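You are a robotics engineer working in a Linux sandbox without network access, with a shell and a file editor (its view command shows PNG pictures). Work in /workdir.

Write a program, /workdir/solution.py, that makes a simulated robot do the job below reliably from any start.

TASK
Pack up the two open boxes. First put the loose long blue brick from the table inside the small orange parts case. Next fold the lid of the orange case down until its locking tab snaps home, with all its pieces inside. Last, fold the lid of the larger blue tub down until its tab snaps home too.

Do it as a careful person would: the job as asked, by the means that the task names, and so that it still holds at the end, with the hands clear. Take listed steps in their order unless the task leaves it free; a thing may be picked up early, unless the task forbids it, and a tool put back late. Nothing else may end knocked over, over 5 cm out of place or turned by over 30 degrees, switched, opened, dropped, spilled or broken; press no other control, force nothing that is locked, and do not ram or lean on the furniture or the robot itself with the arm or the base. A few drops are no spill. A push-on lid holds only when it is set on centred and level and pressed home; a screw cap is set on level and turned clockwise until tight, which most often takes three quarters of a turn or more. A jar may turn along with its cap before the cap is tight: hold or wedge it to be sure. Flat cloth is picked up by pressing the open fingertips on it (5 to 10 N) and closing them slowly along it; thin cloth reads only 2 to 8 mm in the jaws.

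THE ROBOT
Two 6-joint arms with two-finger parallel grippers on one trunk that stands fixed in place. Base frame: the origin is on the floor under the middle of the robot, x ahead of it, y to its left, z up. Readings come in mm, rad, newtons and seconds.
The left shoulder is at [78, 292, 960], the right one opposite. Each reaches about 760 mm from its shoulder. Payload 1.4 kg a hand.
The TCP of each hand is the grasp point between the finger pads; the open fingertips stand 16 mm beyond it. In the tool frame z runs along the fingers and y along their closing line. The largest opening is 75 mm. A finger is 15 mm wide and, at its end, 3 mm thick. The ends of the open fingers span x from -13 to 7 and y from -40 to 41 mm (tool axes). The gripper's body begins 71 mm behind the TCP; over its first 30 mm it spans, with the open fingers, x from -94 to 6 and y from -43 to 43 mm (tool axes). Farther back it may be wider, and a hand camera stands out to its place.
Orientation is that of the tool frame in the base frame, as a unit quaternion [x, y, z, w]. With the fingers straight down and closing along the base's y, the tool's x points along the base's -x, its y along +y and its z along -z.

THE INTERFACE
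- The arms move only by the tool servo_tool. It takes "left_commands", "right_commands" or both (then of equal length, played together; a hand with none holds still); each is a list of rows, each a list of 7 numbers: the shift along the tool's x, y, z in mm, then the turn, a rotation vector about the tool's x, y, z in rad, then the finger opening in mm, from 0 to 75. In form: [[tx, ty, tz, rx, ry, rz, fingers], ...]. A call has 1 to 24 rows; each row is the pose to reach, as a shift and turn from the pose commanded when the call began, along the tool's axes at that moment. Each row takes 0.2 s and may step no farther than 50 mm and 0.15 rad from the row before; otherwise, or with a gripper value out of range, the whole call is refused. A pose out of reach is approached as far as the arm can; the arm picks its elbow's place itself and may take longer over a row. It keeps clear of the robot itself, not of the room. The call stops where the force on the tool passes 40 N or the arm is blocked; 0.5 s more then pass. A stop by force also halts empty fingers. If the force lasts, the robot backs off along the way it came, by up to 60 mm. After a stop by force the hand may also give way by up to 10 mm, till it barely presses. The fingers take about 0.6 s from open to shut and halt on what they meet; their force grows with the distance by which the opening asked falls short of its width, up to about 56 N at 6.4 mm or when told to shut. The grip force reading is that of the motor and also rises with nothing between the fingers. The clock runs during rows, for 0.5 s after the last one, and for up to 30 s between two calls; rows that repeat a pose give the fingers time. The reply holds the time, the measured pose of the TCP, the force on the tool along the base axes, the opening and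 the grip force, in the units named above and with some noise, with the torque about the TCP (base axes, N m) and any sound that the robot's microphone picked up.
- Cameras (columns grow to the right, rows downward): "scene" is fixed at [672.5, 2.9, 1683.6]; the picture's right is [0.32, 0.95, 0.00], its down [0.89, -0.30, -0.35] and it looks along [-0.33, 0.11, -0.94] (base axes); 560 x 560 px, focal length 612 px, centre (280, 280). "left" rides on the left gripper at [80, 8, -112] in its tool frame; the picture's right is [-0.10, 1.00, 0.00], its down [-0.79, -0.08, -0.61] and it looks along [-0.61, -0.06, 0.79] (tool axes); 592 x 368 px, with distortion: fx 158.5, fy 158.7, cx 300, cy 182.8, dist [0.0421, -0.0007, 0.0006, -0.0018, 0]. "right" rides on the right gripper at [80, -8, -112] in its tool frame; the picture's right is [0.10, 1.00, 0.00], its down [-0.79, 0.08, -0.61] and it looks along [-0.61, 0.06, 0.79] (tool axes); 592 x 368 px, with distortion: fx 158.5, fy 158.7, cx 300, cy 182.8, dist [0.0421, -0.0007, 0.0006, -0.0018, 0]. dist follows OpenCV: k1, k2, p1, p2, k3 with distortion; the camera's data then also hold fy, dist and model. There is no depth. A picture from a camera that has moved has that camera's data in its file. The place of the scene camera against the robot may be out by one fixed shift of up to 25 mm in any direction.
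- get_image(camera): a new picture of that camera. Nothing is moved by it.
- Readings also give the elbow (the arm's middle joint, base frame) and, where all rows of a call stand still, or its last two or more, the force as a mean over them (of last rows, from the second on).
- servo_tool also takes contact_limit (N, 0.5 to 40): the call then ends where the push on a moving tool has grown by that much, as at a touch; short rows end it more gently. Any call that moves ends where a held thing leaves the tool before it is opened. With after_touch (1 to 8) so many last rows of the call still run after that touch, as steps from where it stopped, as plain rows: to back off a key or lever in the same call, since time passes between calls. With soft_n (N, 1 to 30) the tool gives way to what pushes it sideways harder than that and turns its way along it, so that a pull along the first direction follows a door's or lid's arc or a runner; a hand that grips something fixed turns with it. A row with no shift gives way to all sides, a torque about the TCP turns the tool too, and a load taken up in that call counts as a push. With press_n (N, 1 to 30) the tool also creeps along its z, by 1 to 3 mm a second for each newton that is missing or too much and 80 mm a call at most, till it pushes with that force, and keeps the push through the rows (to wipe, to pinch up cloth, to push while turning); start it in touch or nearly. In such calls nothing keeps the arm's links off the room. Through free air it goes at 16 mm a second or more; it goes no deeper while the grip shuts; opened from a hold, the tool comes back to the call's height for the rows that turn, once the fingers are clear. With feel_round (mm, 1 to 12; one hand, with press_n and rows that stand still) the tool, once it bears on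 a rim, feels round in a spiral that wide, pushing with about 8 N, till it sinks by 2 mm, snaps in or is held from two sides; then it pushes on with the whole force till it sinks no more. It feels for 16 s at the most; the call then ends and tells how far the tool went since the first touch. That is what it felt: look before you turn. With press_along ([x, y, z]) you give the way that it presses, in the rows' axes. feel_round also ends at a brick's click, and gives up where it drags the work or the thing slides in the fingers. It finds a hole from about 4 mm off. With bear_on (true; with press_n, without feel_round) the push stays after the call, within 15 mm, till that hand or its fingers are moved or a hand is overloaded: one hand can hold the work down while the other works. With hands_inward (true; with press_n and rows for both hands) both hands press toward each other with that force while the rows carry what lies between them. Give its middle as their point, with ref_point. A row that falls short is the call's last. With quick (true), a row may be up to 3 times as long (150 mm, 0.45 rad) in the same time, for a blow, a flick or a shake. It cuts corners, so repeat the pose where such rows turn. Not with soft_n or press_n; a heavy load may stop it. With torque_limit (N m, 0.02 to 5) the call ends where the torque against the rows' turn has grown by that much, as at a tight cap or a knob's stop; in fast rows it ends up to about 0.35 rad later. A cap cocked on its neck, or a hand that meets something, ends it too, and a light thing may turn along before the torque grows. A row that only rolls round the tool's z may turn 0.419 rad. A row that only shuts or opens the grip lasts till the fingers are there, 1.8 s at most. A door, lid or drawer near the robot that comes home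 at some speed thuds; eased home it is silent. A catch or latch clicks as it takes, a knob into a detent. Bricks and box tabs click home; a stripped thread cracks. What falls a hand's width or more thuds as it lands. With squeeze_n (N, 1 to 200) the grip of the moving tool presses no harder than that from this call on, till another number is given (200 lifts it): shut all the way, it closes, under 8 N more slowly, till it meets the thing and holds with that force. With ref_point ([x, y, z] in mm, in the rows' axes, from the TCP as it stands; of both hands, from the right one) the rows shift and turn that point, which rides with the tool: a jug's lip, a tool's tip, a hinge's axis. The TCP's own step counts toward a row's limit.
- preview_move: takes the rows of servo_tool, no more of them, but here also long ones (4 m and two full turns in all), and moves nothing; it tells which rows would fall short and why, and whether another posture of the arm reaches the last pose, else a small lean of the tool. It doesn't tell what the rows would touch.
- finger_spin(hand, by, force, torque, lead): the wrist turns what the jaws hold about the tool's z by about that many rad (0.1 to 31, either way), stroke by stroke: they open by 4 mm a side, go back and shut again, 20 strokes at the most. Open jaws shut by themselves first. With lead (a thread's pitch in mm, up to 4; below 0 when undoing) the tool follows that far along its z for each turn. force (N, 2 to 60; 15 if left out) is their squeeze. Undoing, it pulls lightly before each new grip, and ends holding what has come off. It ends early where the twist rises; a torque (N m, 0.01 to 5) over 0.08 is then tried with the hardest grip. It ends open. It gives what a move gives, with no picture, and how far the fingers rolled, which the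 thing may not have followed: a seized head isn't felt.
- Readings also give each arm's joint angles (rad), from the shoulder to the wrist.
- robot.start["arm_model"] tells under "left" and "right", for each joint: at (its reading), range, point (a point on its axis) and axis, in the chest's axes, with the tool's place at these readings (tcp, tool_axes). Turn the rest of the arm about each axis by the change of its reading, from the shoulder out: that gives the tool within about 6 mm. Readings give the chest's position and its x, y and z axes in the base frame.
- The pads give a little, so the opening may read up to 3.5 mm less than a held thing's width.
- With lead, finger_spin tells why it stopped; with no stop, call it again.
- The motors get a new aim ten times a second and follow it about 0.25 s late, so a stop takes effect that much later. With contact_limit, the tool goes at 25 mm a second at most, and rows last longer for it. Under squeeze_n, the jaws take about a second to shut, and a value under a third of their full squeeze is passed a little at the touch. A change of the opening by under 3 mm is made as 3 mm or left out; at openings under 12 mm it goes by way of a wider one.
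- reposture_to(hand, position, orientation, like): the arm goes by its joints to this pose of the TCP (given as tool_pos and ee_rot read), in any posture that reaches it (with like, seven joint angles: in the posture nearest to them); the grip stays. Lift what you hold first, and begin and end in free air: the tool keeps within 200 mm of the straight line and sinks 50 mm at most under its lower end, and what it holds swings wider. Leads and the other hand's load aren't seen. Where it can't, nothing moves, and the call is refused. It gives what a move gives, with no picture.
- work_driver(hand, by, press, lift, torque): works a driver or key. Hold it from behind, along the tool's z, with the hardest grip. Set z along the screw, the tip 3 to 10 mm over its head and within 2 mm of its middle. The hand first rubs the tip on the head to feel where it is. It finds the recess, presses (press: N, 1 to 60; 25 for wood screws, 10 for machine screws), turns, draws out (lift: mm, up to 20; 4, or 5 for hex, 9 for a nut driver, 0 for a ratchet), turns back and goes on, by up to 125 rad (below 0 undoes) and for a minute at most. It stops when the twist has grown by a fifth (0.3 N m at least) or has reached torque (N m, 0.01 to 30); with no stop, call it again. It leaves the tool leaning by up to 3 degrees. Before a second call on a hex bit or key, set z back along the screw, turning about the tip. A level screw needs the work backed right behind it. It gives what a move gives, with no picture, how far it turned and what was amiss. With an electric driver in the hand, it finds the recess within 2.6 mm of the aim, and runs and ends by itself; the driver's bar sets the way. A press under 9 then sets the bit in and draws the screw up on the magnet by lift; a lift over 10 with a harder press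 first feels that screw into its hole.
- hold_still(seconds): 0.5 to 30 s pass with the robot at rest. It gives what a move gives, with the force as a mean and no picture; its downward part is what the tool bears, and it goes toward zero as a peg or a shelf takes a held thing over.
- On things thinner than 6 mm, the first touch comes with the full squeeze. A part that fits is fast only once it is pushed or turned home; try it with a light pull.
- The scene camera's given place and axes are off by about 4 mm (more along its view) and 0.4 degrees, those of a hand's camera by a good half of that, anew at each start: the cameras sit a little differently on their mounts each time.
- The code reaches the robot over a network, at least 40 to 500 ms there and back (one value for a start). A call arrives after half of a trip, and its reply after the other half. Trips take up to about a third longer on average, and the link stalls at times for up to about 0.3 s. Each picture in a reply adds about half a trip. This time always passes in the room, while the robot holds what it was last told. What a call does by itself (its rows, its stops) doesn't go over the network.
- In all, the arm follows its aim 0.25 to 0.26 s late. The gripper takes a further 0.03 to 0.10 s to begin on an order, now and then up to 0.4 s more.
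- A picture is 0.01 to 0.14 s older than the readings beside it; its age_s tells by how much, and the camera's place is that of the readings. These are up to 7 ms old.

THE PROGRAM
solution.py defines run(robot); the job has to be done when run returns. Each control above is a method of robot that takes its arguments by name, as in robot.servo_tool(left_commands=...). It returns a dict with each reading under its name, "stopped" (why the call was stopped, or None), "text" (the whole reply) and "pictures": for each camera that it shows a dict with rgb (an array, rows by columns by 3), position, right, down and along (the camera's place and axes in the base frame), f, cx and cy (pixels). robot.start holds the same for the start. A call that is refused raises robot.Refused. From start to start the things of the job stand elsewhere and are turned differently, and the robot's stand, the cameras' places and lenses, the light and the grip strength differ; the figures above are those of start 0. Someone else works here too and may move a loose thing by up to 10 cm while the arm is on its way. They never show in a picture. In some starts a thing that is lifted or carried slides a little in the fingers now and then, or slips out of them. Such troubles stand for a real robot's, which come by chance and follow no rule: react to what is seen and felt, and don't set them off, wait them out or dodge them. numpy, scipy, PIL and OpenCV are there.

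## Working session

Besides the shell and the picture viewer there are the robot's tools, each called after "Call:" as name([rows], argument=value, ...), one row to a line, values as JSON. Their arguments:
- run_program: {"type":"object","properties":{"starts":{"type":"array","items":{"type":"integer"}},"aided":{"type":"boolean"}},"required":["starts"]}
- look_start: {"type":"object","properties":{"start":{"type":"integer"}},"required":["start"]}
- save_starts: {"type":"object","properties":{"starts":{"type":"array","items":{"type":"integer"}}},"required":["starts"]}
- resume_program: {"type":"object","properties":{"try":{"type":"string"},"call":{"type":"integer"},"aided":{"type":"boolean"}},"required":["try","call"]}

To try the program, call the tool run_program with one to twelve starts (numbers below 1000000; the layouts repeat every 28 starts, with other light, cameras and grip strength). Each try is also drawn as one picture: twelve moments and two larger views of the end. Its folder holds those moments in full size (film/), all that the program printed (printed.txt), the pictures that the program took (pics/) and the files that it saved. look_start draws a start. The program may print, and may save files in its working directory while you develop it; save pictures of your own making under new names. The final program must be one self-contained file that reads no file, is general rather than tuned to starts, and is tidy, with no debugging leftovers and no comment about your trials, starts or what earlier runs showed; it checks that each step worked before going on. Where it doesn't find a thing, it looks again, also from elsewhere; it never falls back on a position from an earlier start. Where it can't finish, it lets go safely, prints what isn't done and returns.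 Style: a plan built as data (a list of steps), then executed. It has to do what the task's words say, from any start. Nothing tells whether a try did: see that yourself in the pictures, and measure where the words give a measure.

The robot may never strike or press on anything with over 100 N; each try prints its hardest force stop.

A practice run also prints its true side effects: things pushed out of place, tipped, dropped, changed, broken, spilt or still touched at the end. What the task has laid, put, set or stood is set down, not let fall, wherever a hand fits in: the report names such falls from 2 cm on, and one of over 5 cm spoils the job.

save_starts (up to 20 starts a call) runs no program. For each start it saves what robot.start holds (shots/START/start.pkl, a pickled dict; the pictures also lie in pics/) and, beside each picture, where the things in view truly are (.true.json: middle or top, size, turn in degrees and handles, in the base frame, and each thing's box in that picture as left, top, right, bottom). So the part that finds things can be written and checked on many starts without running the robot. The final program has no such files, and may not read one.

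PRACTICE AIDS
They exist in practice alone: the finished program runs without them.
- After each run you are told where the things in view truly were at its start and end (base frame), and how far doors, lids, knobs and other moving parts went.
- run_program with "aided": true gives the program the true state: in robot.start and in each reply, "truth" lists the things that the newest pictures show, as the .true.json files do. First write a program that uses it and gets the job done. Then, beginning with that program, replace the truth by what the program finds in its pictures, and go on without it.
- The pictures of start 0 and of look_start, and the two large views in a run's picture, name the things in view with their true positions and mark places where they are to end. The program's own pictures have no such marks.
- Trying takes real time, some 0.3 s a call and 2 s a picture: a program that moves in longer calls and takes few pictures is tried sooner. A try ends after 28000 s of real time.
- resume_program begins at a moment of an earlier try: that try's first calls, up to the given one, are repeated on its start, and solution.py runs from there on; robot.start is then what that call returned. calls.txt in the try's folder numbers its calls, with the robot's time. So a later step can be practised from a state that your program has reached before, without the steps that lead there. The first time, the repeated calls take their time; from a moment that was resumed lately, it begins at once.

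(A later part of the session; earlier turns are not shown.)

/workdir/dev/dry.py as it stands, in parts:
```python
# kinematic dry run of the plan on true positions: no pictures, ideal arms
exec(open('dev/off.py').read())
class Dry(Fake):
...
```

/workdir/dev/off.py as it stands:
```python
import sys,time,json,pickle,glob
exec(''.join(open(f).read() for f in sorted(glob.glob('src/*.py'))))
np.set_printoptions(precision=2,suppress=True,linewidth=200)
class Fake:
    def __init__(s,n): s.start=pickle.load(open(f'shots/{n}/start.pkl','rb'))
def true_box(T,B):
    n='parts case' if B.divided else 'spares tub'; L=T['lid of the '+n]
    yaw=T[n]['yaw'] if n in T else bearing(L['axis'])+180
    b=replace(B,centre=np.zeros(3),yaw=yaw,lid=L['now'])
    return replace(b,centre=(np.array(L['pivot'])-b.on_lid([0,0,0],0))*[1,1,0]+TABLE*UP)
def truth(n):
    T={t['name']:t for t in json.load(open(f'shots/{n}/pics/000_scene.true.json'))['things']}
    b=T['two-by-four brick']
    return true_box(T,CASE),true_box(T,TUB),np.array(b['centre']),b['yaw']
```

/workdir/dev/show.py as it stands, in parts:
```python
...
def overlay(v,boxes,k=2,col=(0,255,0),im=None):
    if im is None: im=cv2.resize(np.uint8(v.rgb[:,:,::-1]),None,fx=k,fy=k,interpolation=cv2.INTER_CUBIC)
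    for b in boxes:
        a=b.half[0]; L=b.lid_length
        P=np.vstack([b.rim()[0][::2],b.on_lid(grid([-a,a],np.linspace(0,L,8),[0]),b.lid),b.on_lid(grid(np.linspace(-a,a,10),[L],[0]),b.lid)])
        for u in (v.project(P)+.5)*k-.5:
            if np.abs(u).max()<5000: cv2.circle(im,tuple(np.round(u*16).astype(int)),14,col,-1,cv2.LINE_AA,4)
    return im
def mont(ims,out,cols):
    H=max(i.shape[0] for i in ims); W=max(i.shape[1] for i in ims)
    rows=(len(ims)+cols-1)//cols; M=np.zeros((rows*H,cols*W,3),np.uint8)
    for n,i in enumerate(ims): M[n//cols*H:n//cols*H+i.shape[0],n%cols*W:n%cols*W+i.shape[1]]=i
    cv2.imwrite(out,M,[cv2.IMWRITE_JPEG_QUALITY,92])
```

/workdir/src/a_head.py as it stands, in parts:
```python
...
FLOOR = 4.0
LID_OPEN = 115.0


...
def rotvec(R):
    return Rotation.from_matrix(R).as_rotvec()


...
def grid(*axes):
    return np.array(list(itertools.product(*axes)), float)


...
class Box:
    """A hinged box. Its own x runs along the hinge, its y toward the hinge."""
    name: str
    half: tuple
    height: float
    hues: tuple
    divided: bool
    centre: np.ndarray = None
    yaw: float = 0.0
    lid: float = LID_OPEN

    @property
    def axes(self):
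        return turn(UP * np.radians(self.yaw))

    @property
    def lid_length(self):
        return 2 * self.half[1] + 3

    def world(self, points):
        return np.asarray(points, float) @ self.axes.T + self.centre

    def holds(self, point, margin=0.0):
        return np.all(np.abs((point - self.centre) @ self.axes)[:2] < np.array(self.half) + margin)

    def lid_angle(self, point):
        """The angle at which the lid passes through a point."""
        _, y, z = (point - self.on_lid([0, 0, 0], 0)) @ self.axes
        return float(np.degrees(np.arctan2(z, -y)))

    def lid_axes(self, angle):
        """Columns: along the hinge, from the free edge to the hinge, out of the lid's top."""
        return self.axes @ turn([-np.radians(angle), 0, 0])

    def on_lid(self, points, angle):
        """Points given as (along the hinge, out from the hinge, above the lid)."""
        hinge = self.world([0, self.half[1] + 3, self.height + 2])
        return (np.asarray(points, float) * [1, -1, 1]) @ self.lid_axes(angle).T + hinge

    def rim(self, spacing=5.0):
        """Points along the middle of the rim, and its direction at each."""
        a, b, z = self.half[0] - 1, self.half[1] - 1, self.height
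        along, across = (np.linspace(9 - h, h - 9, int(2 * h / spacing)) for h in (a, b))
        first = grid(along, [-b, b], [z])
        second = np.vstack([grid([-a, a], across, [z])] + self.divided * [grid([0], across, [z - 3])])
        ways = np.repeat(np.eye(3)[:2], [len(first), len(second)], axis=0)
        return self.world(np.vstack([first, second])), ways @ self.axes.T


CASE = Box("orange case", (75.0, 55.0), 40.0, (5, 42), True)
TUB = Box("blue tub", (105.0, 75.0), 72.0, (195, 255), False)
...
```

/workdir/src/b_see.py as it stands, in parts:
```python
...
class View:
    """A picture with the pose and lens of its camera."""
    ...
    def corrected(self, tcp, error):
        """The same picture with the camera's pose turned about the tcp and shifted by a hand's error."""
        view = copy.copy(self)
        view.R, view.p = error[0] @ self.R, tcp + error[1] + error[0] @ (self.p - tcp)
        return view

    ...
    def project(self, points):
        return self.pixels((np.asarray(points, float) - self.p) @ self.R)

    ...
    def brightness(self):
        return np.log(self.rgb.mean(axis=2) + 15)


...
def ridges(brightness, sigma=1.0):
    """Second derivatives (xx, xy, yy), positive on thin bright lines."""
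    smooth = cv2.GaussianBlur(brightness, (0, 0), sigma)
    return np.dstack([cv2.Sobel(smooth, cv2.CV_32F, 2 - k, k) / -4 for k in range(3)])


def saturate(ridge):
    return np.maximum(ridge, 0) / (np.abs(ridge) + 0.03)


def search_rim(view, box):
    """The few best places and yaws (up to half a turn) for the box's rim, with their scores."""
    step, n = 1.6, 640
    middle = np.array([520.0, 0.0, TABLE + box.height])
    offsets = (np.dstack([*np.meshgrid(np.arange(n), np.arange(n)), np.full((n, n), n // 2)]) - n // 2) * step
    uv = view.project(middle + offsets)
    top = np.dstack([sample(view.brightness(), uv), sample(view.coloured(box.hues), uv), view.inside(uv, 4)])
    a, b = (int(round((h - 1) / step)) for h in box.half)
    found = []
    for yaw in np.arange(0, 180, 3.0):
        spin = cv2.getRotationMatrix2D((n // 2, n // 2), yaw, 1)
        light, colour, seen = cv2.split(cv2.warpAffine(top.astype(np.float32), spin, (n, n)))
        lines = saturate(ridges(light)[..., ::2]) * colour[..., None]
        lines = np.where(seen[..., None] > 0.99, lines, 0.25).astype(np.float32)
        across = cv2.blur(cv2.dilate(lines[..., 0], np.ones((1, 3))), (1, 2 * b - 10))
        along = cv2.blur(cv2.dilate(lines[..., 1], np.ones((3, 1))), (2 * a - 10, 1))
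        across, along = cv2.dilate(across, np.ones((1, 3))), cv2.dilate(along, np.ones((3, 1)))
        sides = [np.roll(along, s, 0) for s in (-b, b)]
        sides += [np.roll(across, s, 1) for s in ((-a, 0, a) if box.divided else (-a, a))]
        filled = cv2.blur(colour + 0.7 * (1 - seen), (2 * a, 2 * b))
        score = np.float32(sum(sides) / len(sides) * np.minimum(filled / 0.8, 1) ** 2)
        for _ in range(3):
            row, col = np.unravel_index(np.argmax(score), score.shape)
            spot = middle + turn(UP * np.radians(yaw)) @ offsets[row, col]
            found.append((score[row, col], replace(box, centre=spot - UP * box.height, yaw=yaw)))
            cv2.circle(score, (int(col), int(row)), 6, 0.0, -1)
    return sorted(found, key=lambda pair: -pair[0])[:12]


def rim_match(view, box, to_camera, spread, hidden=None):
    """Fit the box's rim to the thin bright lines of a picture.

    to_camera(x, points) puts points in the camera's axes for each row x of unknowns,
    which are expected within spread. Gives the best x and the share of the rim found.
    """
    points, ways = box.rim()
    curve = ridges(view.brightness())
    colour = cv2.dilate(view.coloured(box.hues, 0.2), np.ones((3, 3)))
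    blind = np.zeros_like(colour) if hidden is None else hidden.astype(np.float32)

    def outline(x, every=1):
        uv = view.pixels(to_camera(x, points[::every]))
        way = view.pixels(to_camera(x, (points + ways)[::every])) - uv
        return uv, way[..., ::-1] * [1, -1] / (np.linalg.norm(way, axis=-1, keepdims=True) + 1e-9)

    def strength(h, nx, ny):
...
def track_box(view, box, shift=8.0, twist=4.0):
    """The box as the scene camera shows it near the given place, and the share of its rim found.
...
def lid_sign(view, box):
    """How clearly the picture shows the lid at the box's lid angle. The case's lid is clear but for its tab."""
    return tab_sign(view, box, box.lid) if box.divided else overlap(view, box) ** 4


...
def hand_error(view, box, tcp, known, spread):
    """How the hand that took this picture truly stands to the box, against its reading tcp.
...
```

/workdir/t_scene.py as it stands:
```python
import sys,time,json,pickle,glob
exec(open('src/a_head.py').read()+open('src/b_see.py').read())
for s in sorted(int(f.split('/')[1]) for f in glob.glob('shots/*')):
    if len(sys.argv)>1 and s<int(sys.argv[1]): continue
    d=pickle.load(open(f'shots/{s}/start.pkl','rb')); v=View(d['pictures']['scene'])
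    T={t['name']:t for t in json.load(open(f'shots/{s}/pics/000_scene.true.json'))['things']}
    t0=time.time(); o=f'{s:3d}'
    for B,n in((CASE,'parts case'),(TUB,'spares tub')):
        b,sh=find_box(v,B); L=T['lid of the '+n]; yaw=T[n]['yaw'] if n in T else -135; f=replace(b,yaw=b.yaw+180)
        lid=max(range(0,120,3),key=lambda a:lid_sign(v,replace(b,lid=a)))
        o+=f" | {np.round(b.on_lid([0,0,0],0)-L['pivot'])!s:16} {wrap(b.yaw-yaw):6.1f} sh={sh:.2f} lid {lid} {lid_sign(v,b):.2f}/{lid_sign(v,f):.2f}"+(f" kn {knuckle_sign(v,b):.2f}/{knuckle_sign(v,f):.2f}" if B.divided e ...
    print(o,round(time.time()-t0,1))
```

View /workdir/v/m.jpg

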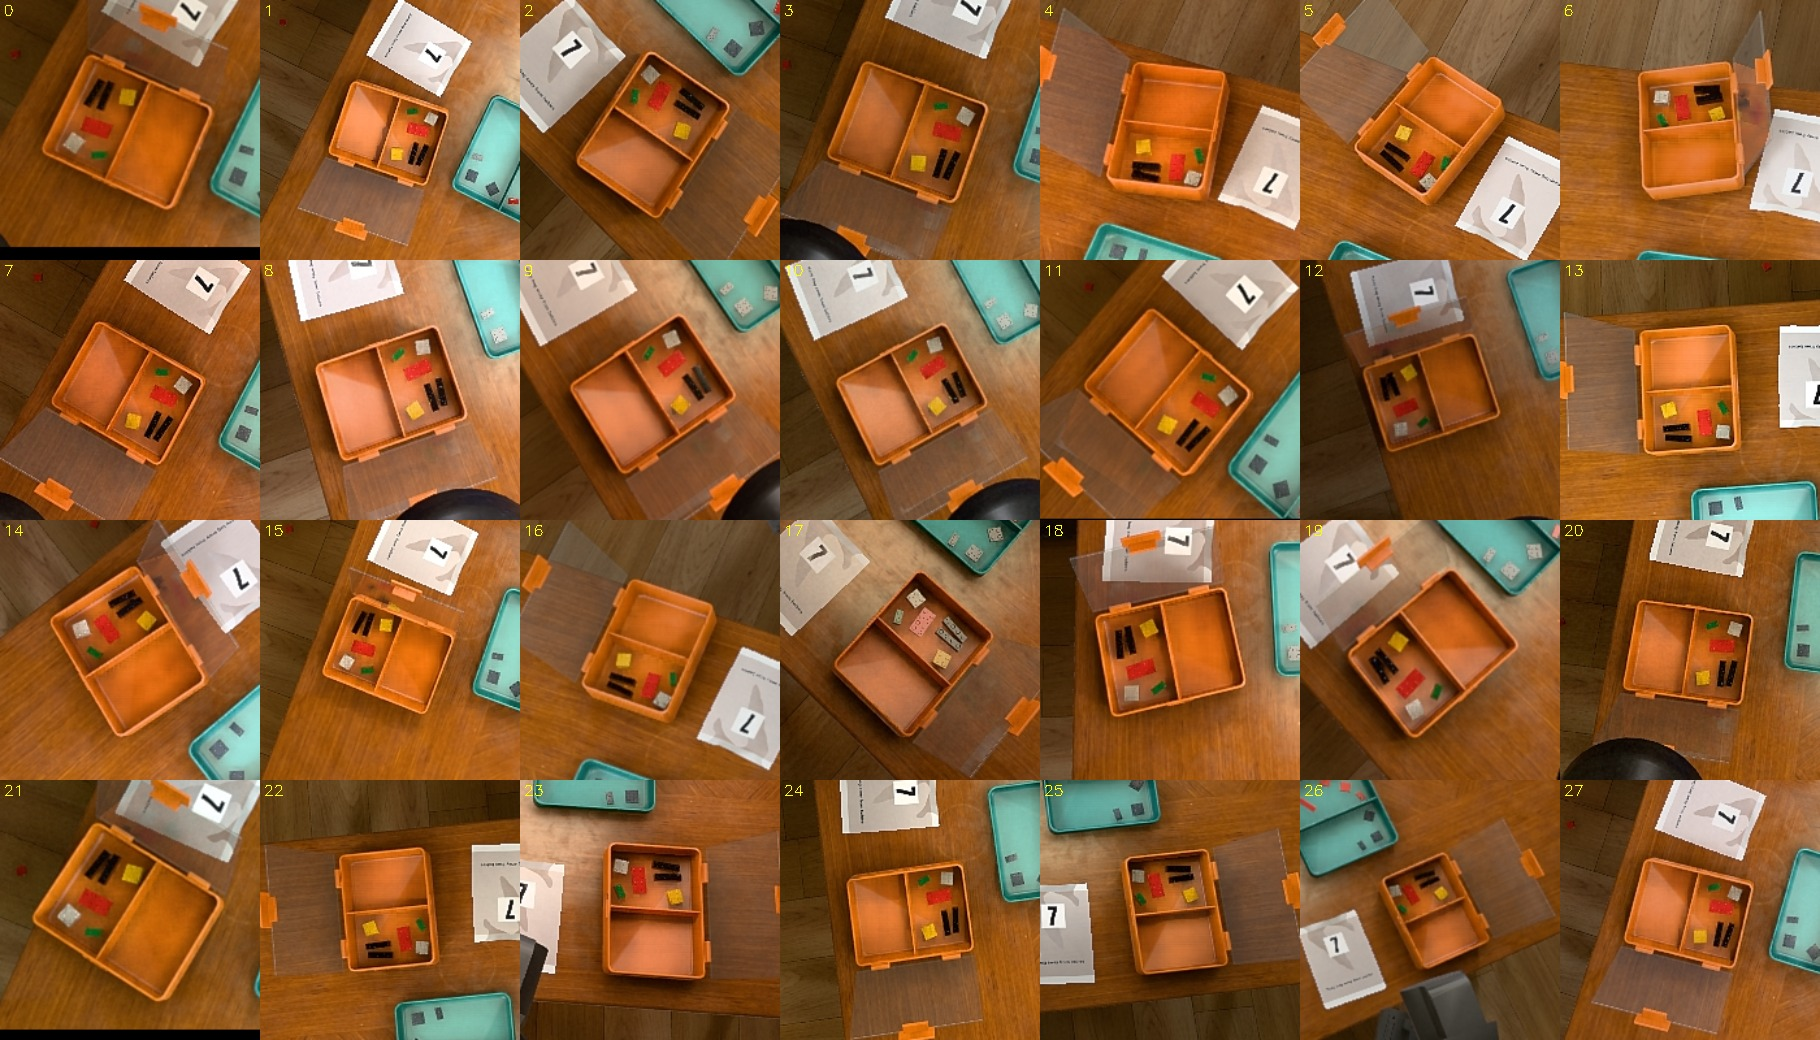

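```bash
cd /workdir; python - <<'E'
s=open('src/a_head.py').read()
a=s.index('    def rim(self'); b=s.index('CASE = Box')
s=s[:a]+'''    @property
    def covered(self):
        """Whether the lid hides the rim."""
        return not self.clear and self.lid < 45

    def outline(self, spacing=5.0):
        """Points along the rim, or along the edge of a lid that hides it, and the direction at each."""
        a, b = self.half[0] - 1, self.half[1] - 1
        along, across = (np.linspace(9 - h, h - 9, int(2 * h / spacing)) for h in (a, b))
        if self.covered:
            first = self.on_lid(grid(along, [LID_GAP, self.lid_length], [1]), self.lid)
            second = self.on_lid(grid([-a - 1, a + 1], across + b + 4, [1]), self.lid)
        else:
            first = self.world(grid(along, [-b, b], [self.height]))
            divider = [grid([0], across, [self.height - 3])] * self.clear
            second = self.world(np.vstack([grid([-a, a], across, [self.height]), *divider]))
        return np.vstack([first, second]), np.repeat(self.axes.T[:2], [len(first), len(second)], axis=0)


'''+s[b:]
s=s.replace("    divided: bool\n","    clear: bool\n").replace("LID_OPEN = 115.0\n","LID_GAP = 3.0\nLID_OPEN = 115.0\nLID_DOWN = 2.6\n")
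open('src/a_head.py','w').write(s)
s=open('src/b_see.py').read().replace("box.divided","box.clear").replace("box.rim()","box.outline()")
s=s.replace('''def saturate(ridge):''','''def edges(rgb, sigma=1.0):
    """Products of first derivatives (xx, xy, yy), large across a change of colour."""
    smooth = cv2.GaussianBlur(np.log(rgb + 15), (0, 0), sigma)
    dx, dy = (cv2.Sobel(smooth, cv2.CV_32F, 1 - k, k) / 8 for k in range(2))
    return np.dstack([np.sum(u * v, axis=2) for u, v in ((dx, dx), (dx, dy), (dy, dy))])


def saturate(ridge):''')
s=s.replace("    curve = ridges(view.brightness())\n","    curve = edges(view.rgb) if box.covered else ridges(view.brightness())\n")
open('src/b_see.py','w').write(s)
for f in('src/c_arm.py','dev/off.py','t_scene.py'):
    s=open(f).read().replace(".divided",".clear"); open(f,'w').write(s)
s=open('dev/show.py').read().replace("b.rim()","b.outline()")
s+='''
def load_run(d):
    """pictures of a dev run: (n, camera, view, info, case, tub truth)"""
    import os
    log=pickle.load(open(d+'/log.pkl','rb')); n=int(d.split('start')[-1])
    files=[f for f in sorted(glob.glob(d+'/pics/*.png')) if not os.path.basename(f).startswith('000')]
    pics=[e for e in log if e[0]=='pic']; out=[]; last={}
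    for f,(_,k,cam,info,tr) in zip(files,pics):
        assert f.endswith(cam+'.png')
        T={} if not tr else {t['name']:t for t in (tr if isinstance(tr,list) else tr['things'])}
        last.update(T); tb={}
        for name,B in(('case',CASE),('tub',TUB)):
            try: tb[name]=true_box(last,B)
            except KeyError: pass
        out.append((f,cam,info,tb,dict(last)))
    return out
def pview(f,info):
    p=dict(info['pic']); p['rgb']=cv2.imread(f)[:,:,::-1].copy(); return View(p)
'''
open('dev/show.py','w').write(s)
E
cat > /tmp/x.py <<'E'
exec(open('dev/off.py').read()+open('dev/show.py').read())
ims=[]
for f,cam,info,tb,T in load_run('runs/005_start4'):
    k=int(f.split('/')[-1][:3]); v=pview(f,info)
    if k in(8,48,63,98,104,124,155,159,173):
        b=tb['case' if k<120 else 'tub']; tcp=info['reading'][1]
        e,sh=hand_error(v,b,tcp,(np.eye(3),np.zeros(3)),(0.04,10))
        print(k,np.degrees(rotvec(e[0])),e[1],round(sh,2))
        ims.append(overlay(v.corrected(tcp,e),[b],k=3)[:560,450:1350])
    if k in(4,93,151,175):
        for n in('case','tub'):
            b,sh=track_box(v,tb[n]); print(k,n,tb[n].lid,b.centre-tb[n].centre,round(b.yaw-tb[n].yaw,1),round(sh,2),[round(lid_sign(v,replace(b,lid=a)),2) for a in(2.6,30,60,90,115)])
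mont(ims,'v/m.jpg',2)
E
python /tmp/x.py
```

```text
4 case 115.0 [ 2.36 -1.65  8.37] -0.1 1.0 [np.float32(0.02), np.float32(0.25), np.float32(0.27), np.float32(0.02), np.float32(0.54)]
4 tub 115.0 [ 1.22 -1.3   6.74] 0.1 1.0 [np.float64(0.03), np.float64(0.03), np.float64(0.03), np.float64(0.07), np.float64(0.52)]
8 [-0.4  -0.38  0.54] [-2.44 -1.94  2.79] 1.0
48 [-0.28 -0.88  0.61] [-2.49  0.25  2.09] 0.87
63 [-0.71 -0.4   0.81] [-2.76  0.23  2.57] 1.0
93 case 2.6 [-5.12  4.21 11.51] 0.4 0.71 [np.float32(0.59), np.float32(0.04), np.float32(0.02), np.float32(0.11), np.float32(0.26)]
93 tub 115.0 [ 1.24 -1.3   6.87] 0.1 1.0 [np.float64(0.03), np.float64(0.03), np.float64(0.03), np.float64(0.07), np.float64(0.53)]
98 [-0.65 -0.52 -0.18] [-1.69 -0.16  2.54] 0.95
104 [-0.9   0.26 -0.27] [-1.42 -0.32  3.46] 0.94
124 [-1.87 -0.8   0.46] [-2.89  0.92 -3.59] 1.0
151 case -0.0 [-4.32  3.51 11.27] 0.7 0.66 [np.float32(1.15), np.float32(0.05), np.float32(0.03), np.float32(0.1), np.float32(0.13)]
151 tub 2.6 [ 1.03 -0.24  8.62] -0.2 0.87 [np.float64(0.28), np.float64(0.24), np.float64(0.23), np.float64(0.14), np.float64(0.03)]
155 [1.13 3.9  0.85] [ 1.3   1.97 -6.67] 0.89
159 [0.86 3.5  0.38] [-1.62  5.57 -6.16] 0.88
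173 [0.69 3.02 0.19] [-0.32  2.91 -7.19] 0.71
175 case -0.0 [-4.38  3.61 11.32] 0.7 0.66 [np.float32(1.14), np.float32(0.04), np.float32(0.02), np.float32(0.12), np.float32(0.13)]
175 tub -0.0 [ 1.09 -0.59  8.71] -0.1 0.88 [np.float64(0.39), np.float64(0.34), np.float64(0.33), np.float64(0.2), np.float64(0.04)]
```

View /workdir/v/m.jpg

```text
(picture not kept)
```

```bash
cd /workdir; cat > /tmp/x.py <<'E'
exec(open('dev/off.py').read()+open('dev/show.py').read())
ims=[]
for n in range(28):
    v=View(Fake(n).start['pictures']['scene']); _,_,c,_=truth(n)
    r,g,b=cv2.split(cv2.GaussianBlur(v.rgb,(0,0),.6)); B=(b-r)/(b+r+30)
    u=v.project(c).astype(int); sl=np.s_[u[1]-30:u[1]+30,u[0]-30:u[0]+30]
    sl2=np.s_[u[1]-18:u[1]+18,u[0]-18:u[0]+18]
    top=np.sort(B[sl2].ravel())[::-1]; k=np.argsort(-B[sl2].ravel())[:100]
    print(n,np.array([top[20],top[100],np.median(B[sl]),np.median((b/g)[sl2].ravel()[k])]),np.median(v.rgb[sl2].reshape(-1,3)[k],0))
    im=cv2.resize(np.uint8(v.rgb[sl][:,:,::-1]),None,fx=3,fy=3); cv2.putText(im,str(n),(3,15),0,.5,(0,255,255)); ims.append(im)
mont(ims,'v/m.jpg',7)
E
python /tmp/x.py
```

```text
0 [ 0.76  0.64 -0.68  1.95] [ 12.   84.5 164.5]
1 [ 0.78  0.44 -0.52  2.02] [ 18.  105.  213.5]
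2 [ 0.17  0.15 -0.24  1.27] [146.  162.5 205. ]
3 [ 0.8   0.72 -0.65  2.06] [  8.  87. 179.]
4 [ 0.77  0.72 -0.67  1.94] [ 14.  102.5 197. ]
5 [ 0.76  0.73 -0.56  2.  ] [  9.  81. 161.]
6 [ 0.79  0.72 -0.6   2.04] [ 14.  105.  215.5]
7 [ 0.75  0.62 -0.66  1.93] [ 15.  94. 181.]
8 [ 0.73  0.62 -0.53  2.04] [ 26. 115. 234.]
9 [ 0.75  0.62 -0.58  1.92] [ 13.  85. 163.]
10 [ 0.75  0.59 -0.49  1.99] [ 19.  99. 198.]
11 [ 0.79  0.65 -0.69  1.94] [  8.5  87.  169.5]
12 [ 0.79  0.63 -0.57  2.17] [  6.  67. 145.]
13 [ 0.79  0.71 -0.53  2.04] [ 11. 102. 209.]
14 [ 0.77  0.7  -0.61  2.1 ] [ 16. 103. 216.]
15 [ 0.76  0.47 -0.6   1.97] [ 13.   87.  173.5]
16 [ 0.78  0.73 -0.61  2.03] [  9.  86. 174.]
17 [ 0.73  0.58 -0.57  1.93] [ 10.  73. 140.]
18 [ 0.78  0.66 -0.61  2.02] [ 12.  93. 189.]
19 [ 0.66  0.53 -0.38  1.99] [ 29.  90. 179.]
20 [ 0.76  0.5  -0.46  1.98] [  8.5  73.  144. ]
21 [ 0.83  0.78 -0.63  2.07] [  5.  90. 187.]
22 [ 0.78  0.62 -0.68  1.93] [  8.   81.5 159. ]
23 [ 0.63  0.39 -0.36  1.88] [ 37.5  94.  180. ]
24 [ 0.78  0.59 -0.62  1.97] [ 10.  85. 171.]
25 [ 0.21  0.17 -0.32  1.34] [138. 156. 207.]
26 [ 0.11  0.03 -0.28  1.17] [139. 146. 170.]
27 [ 0.75  0.5  -0.6   2.03] [ 12.  77. 158.]
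```

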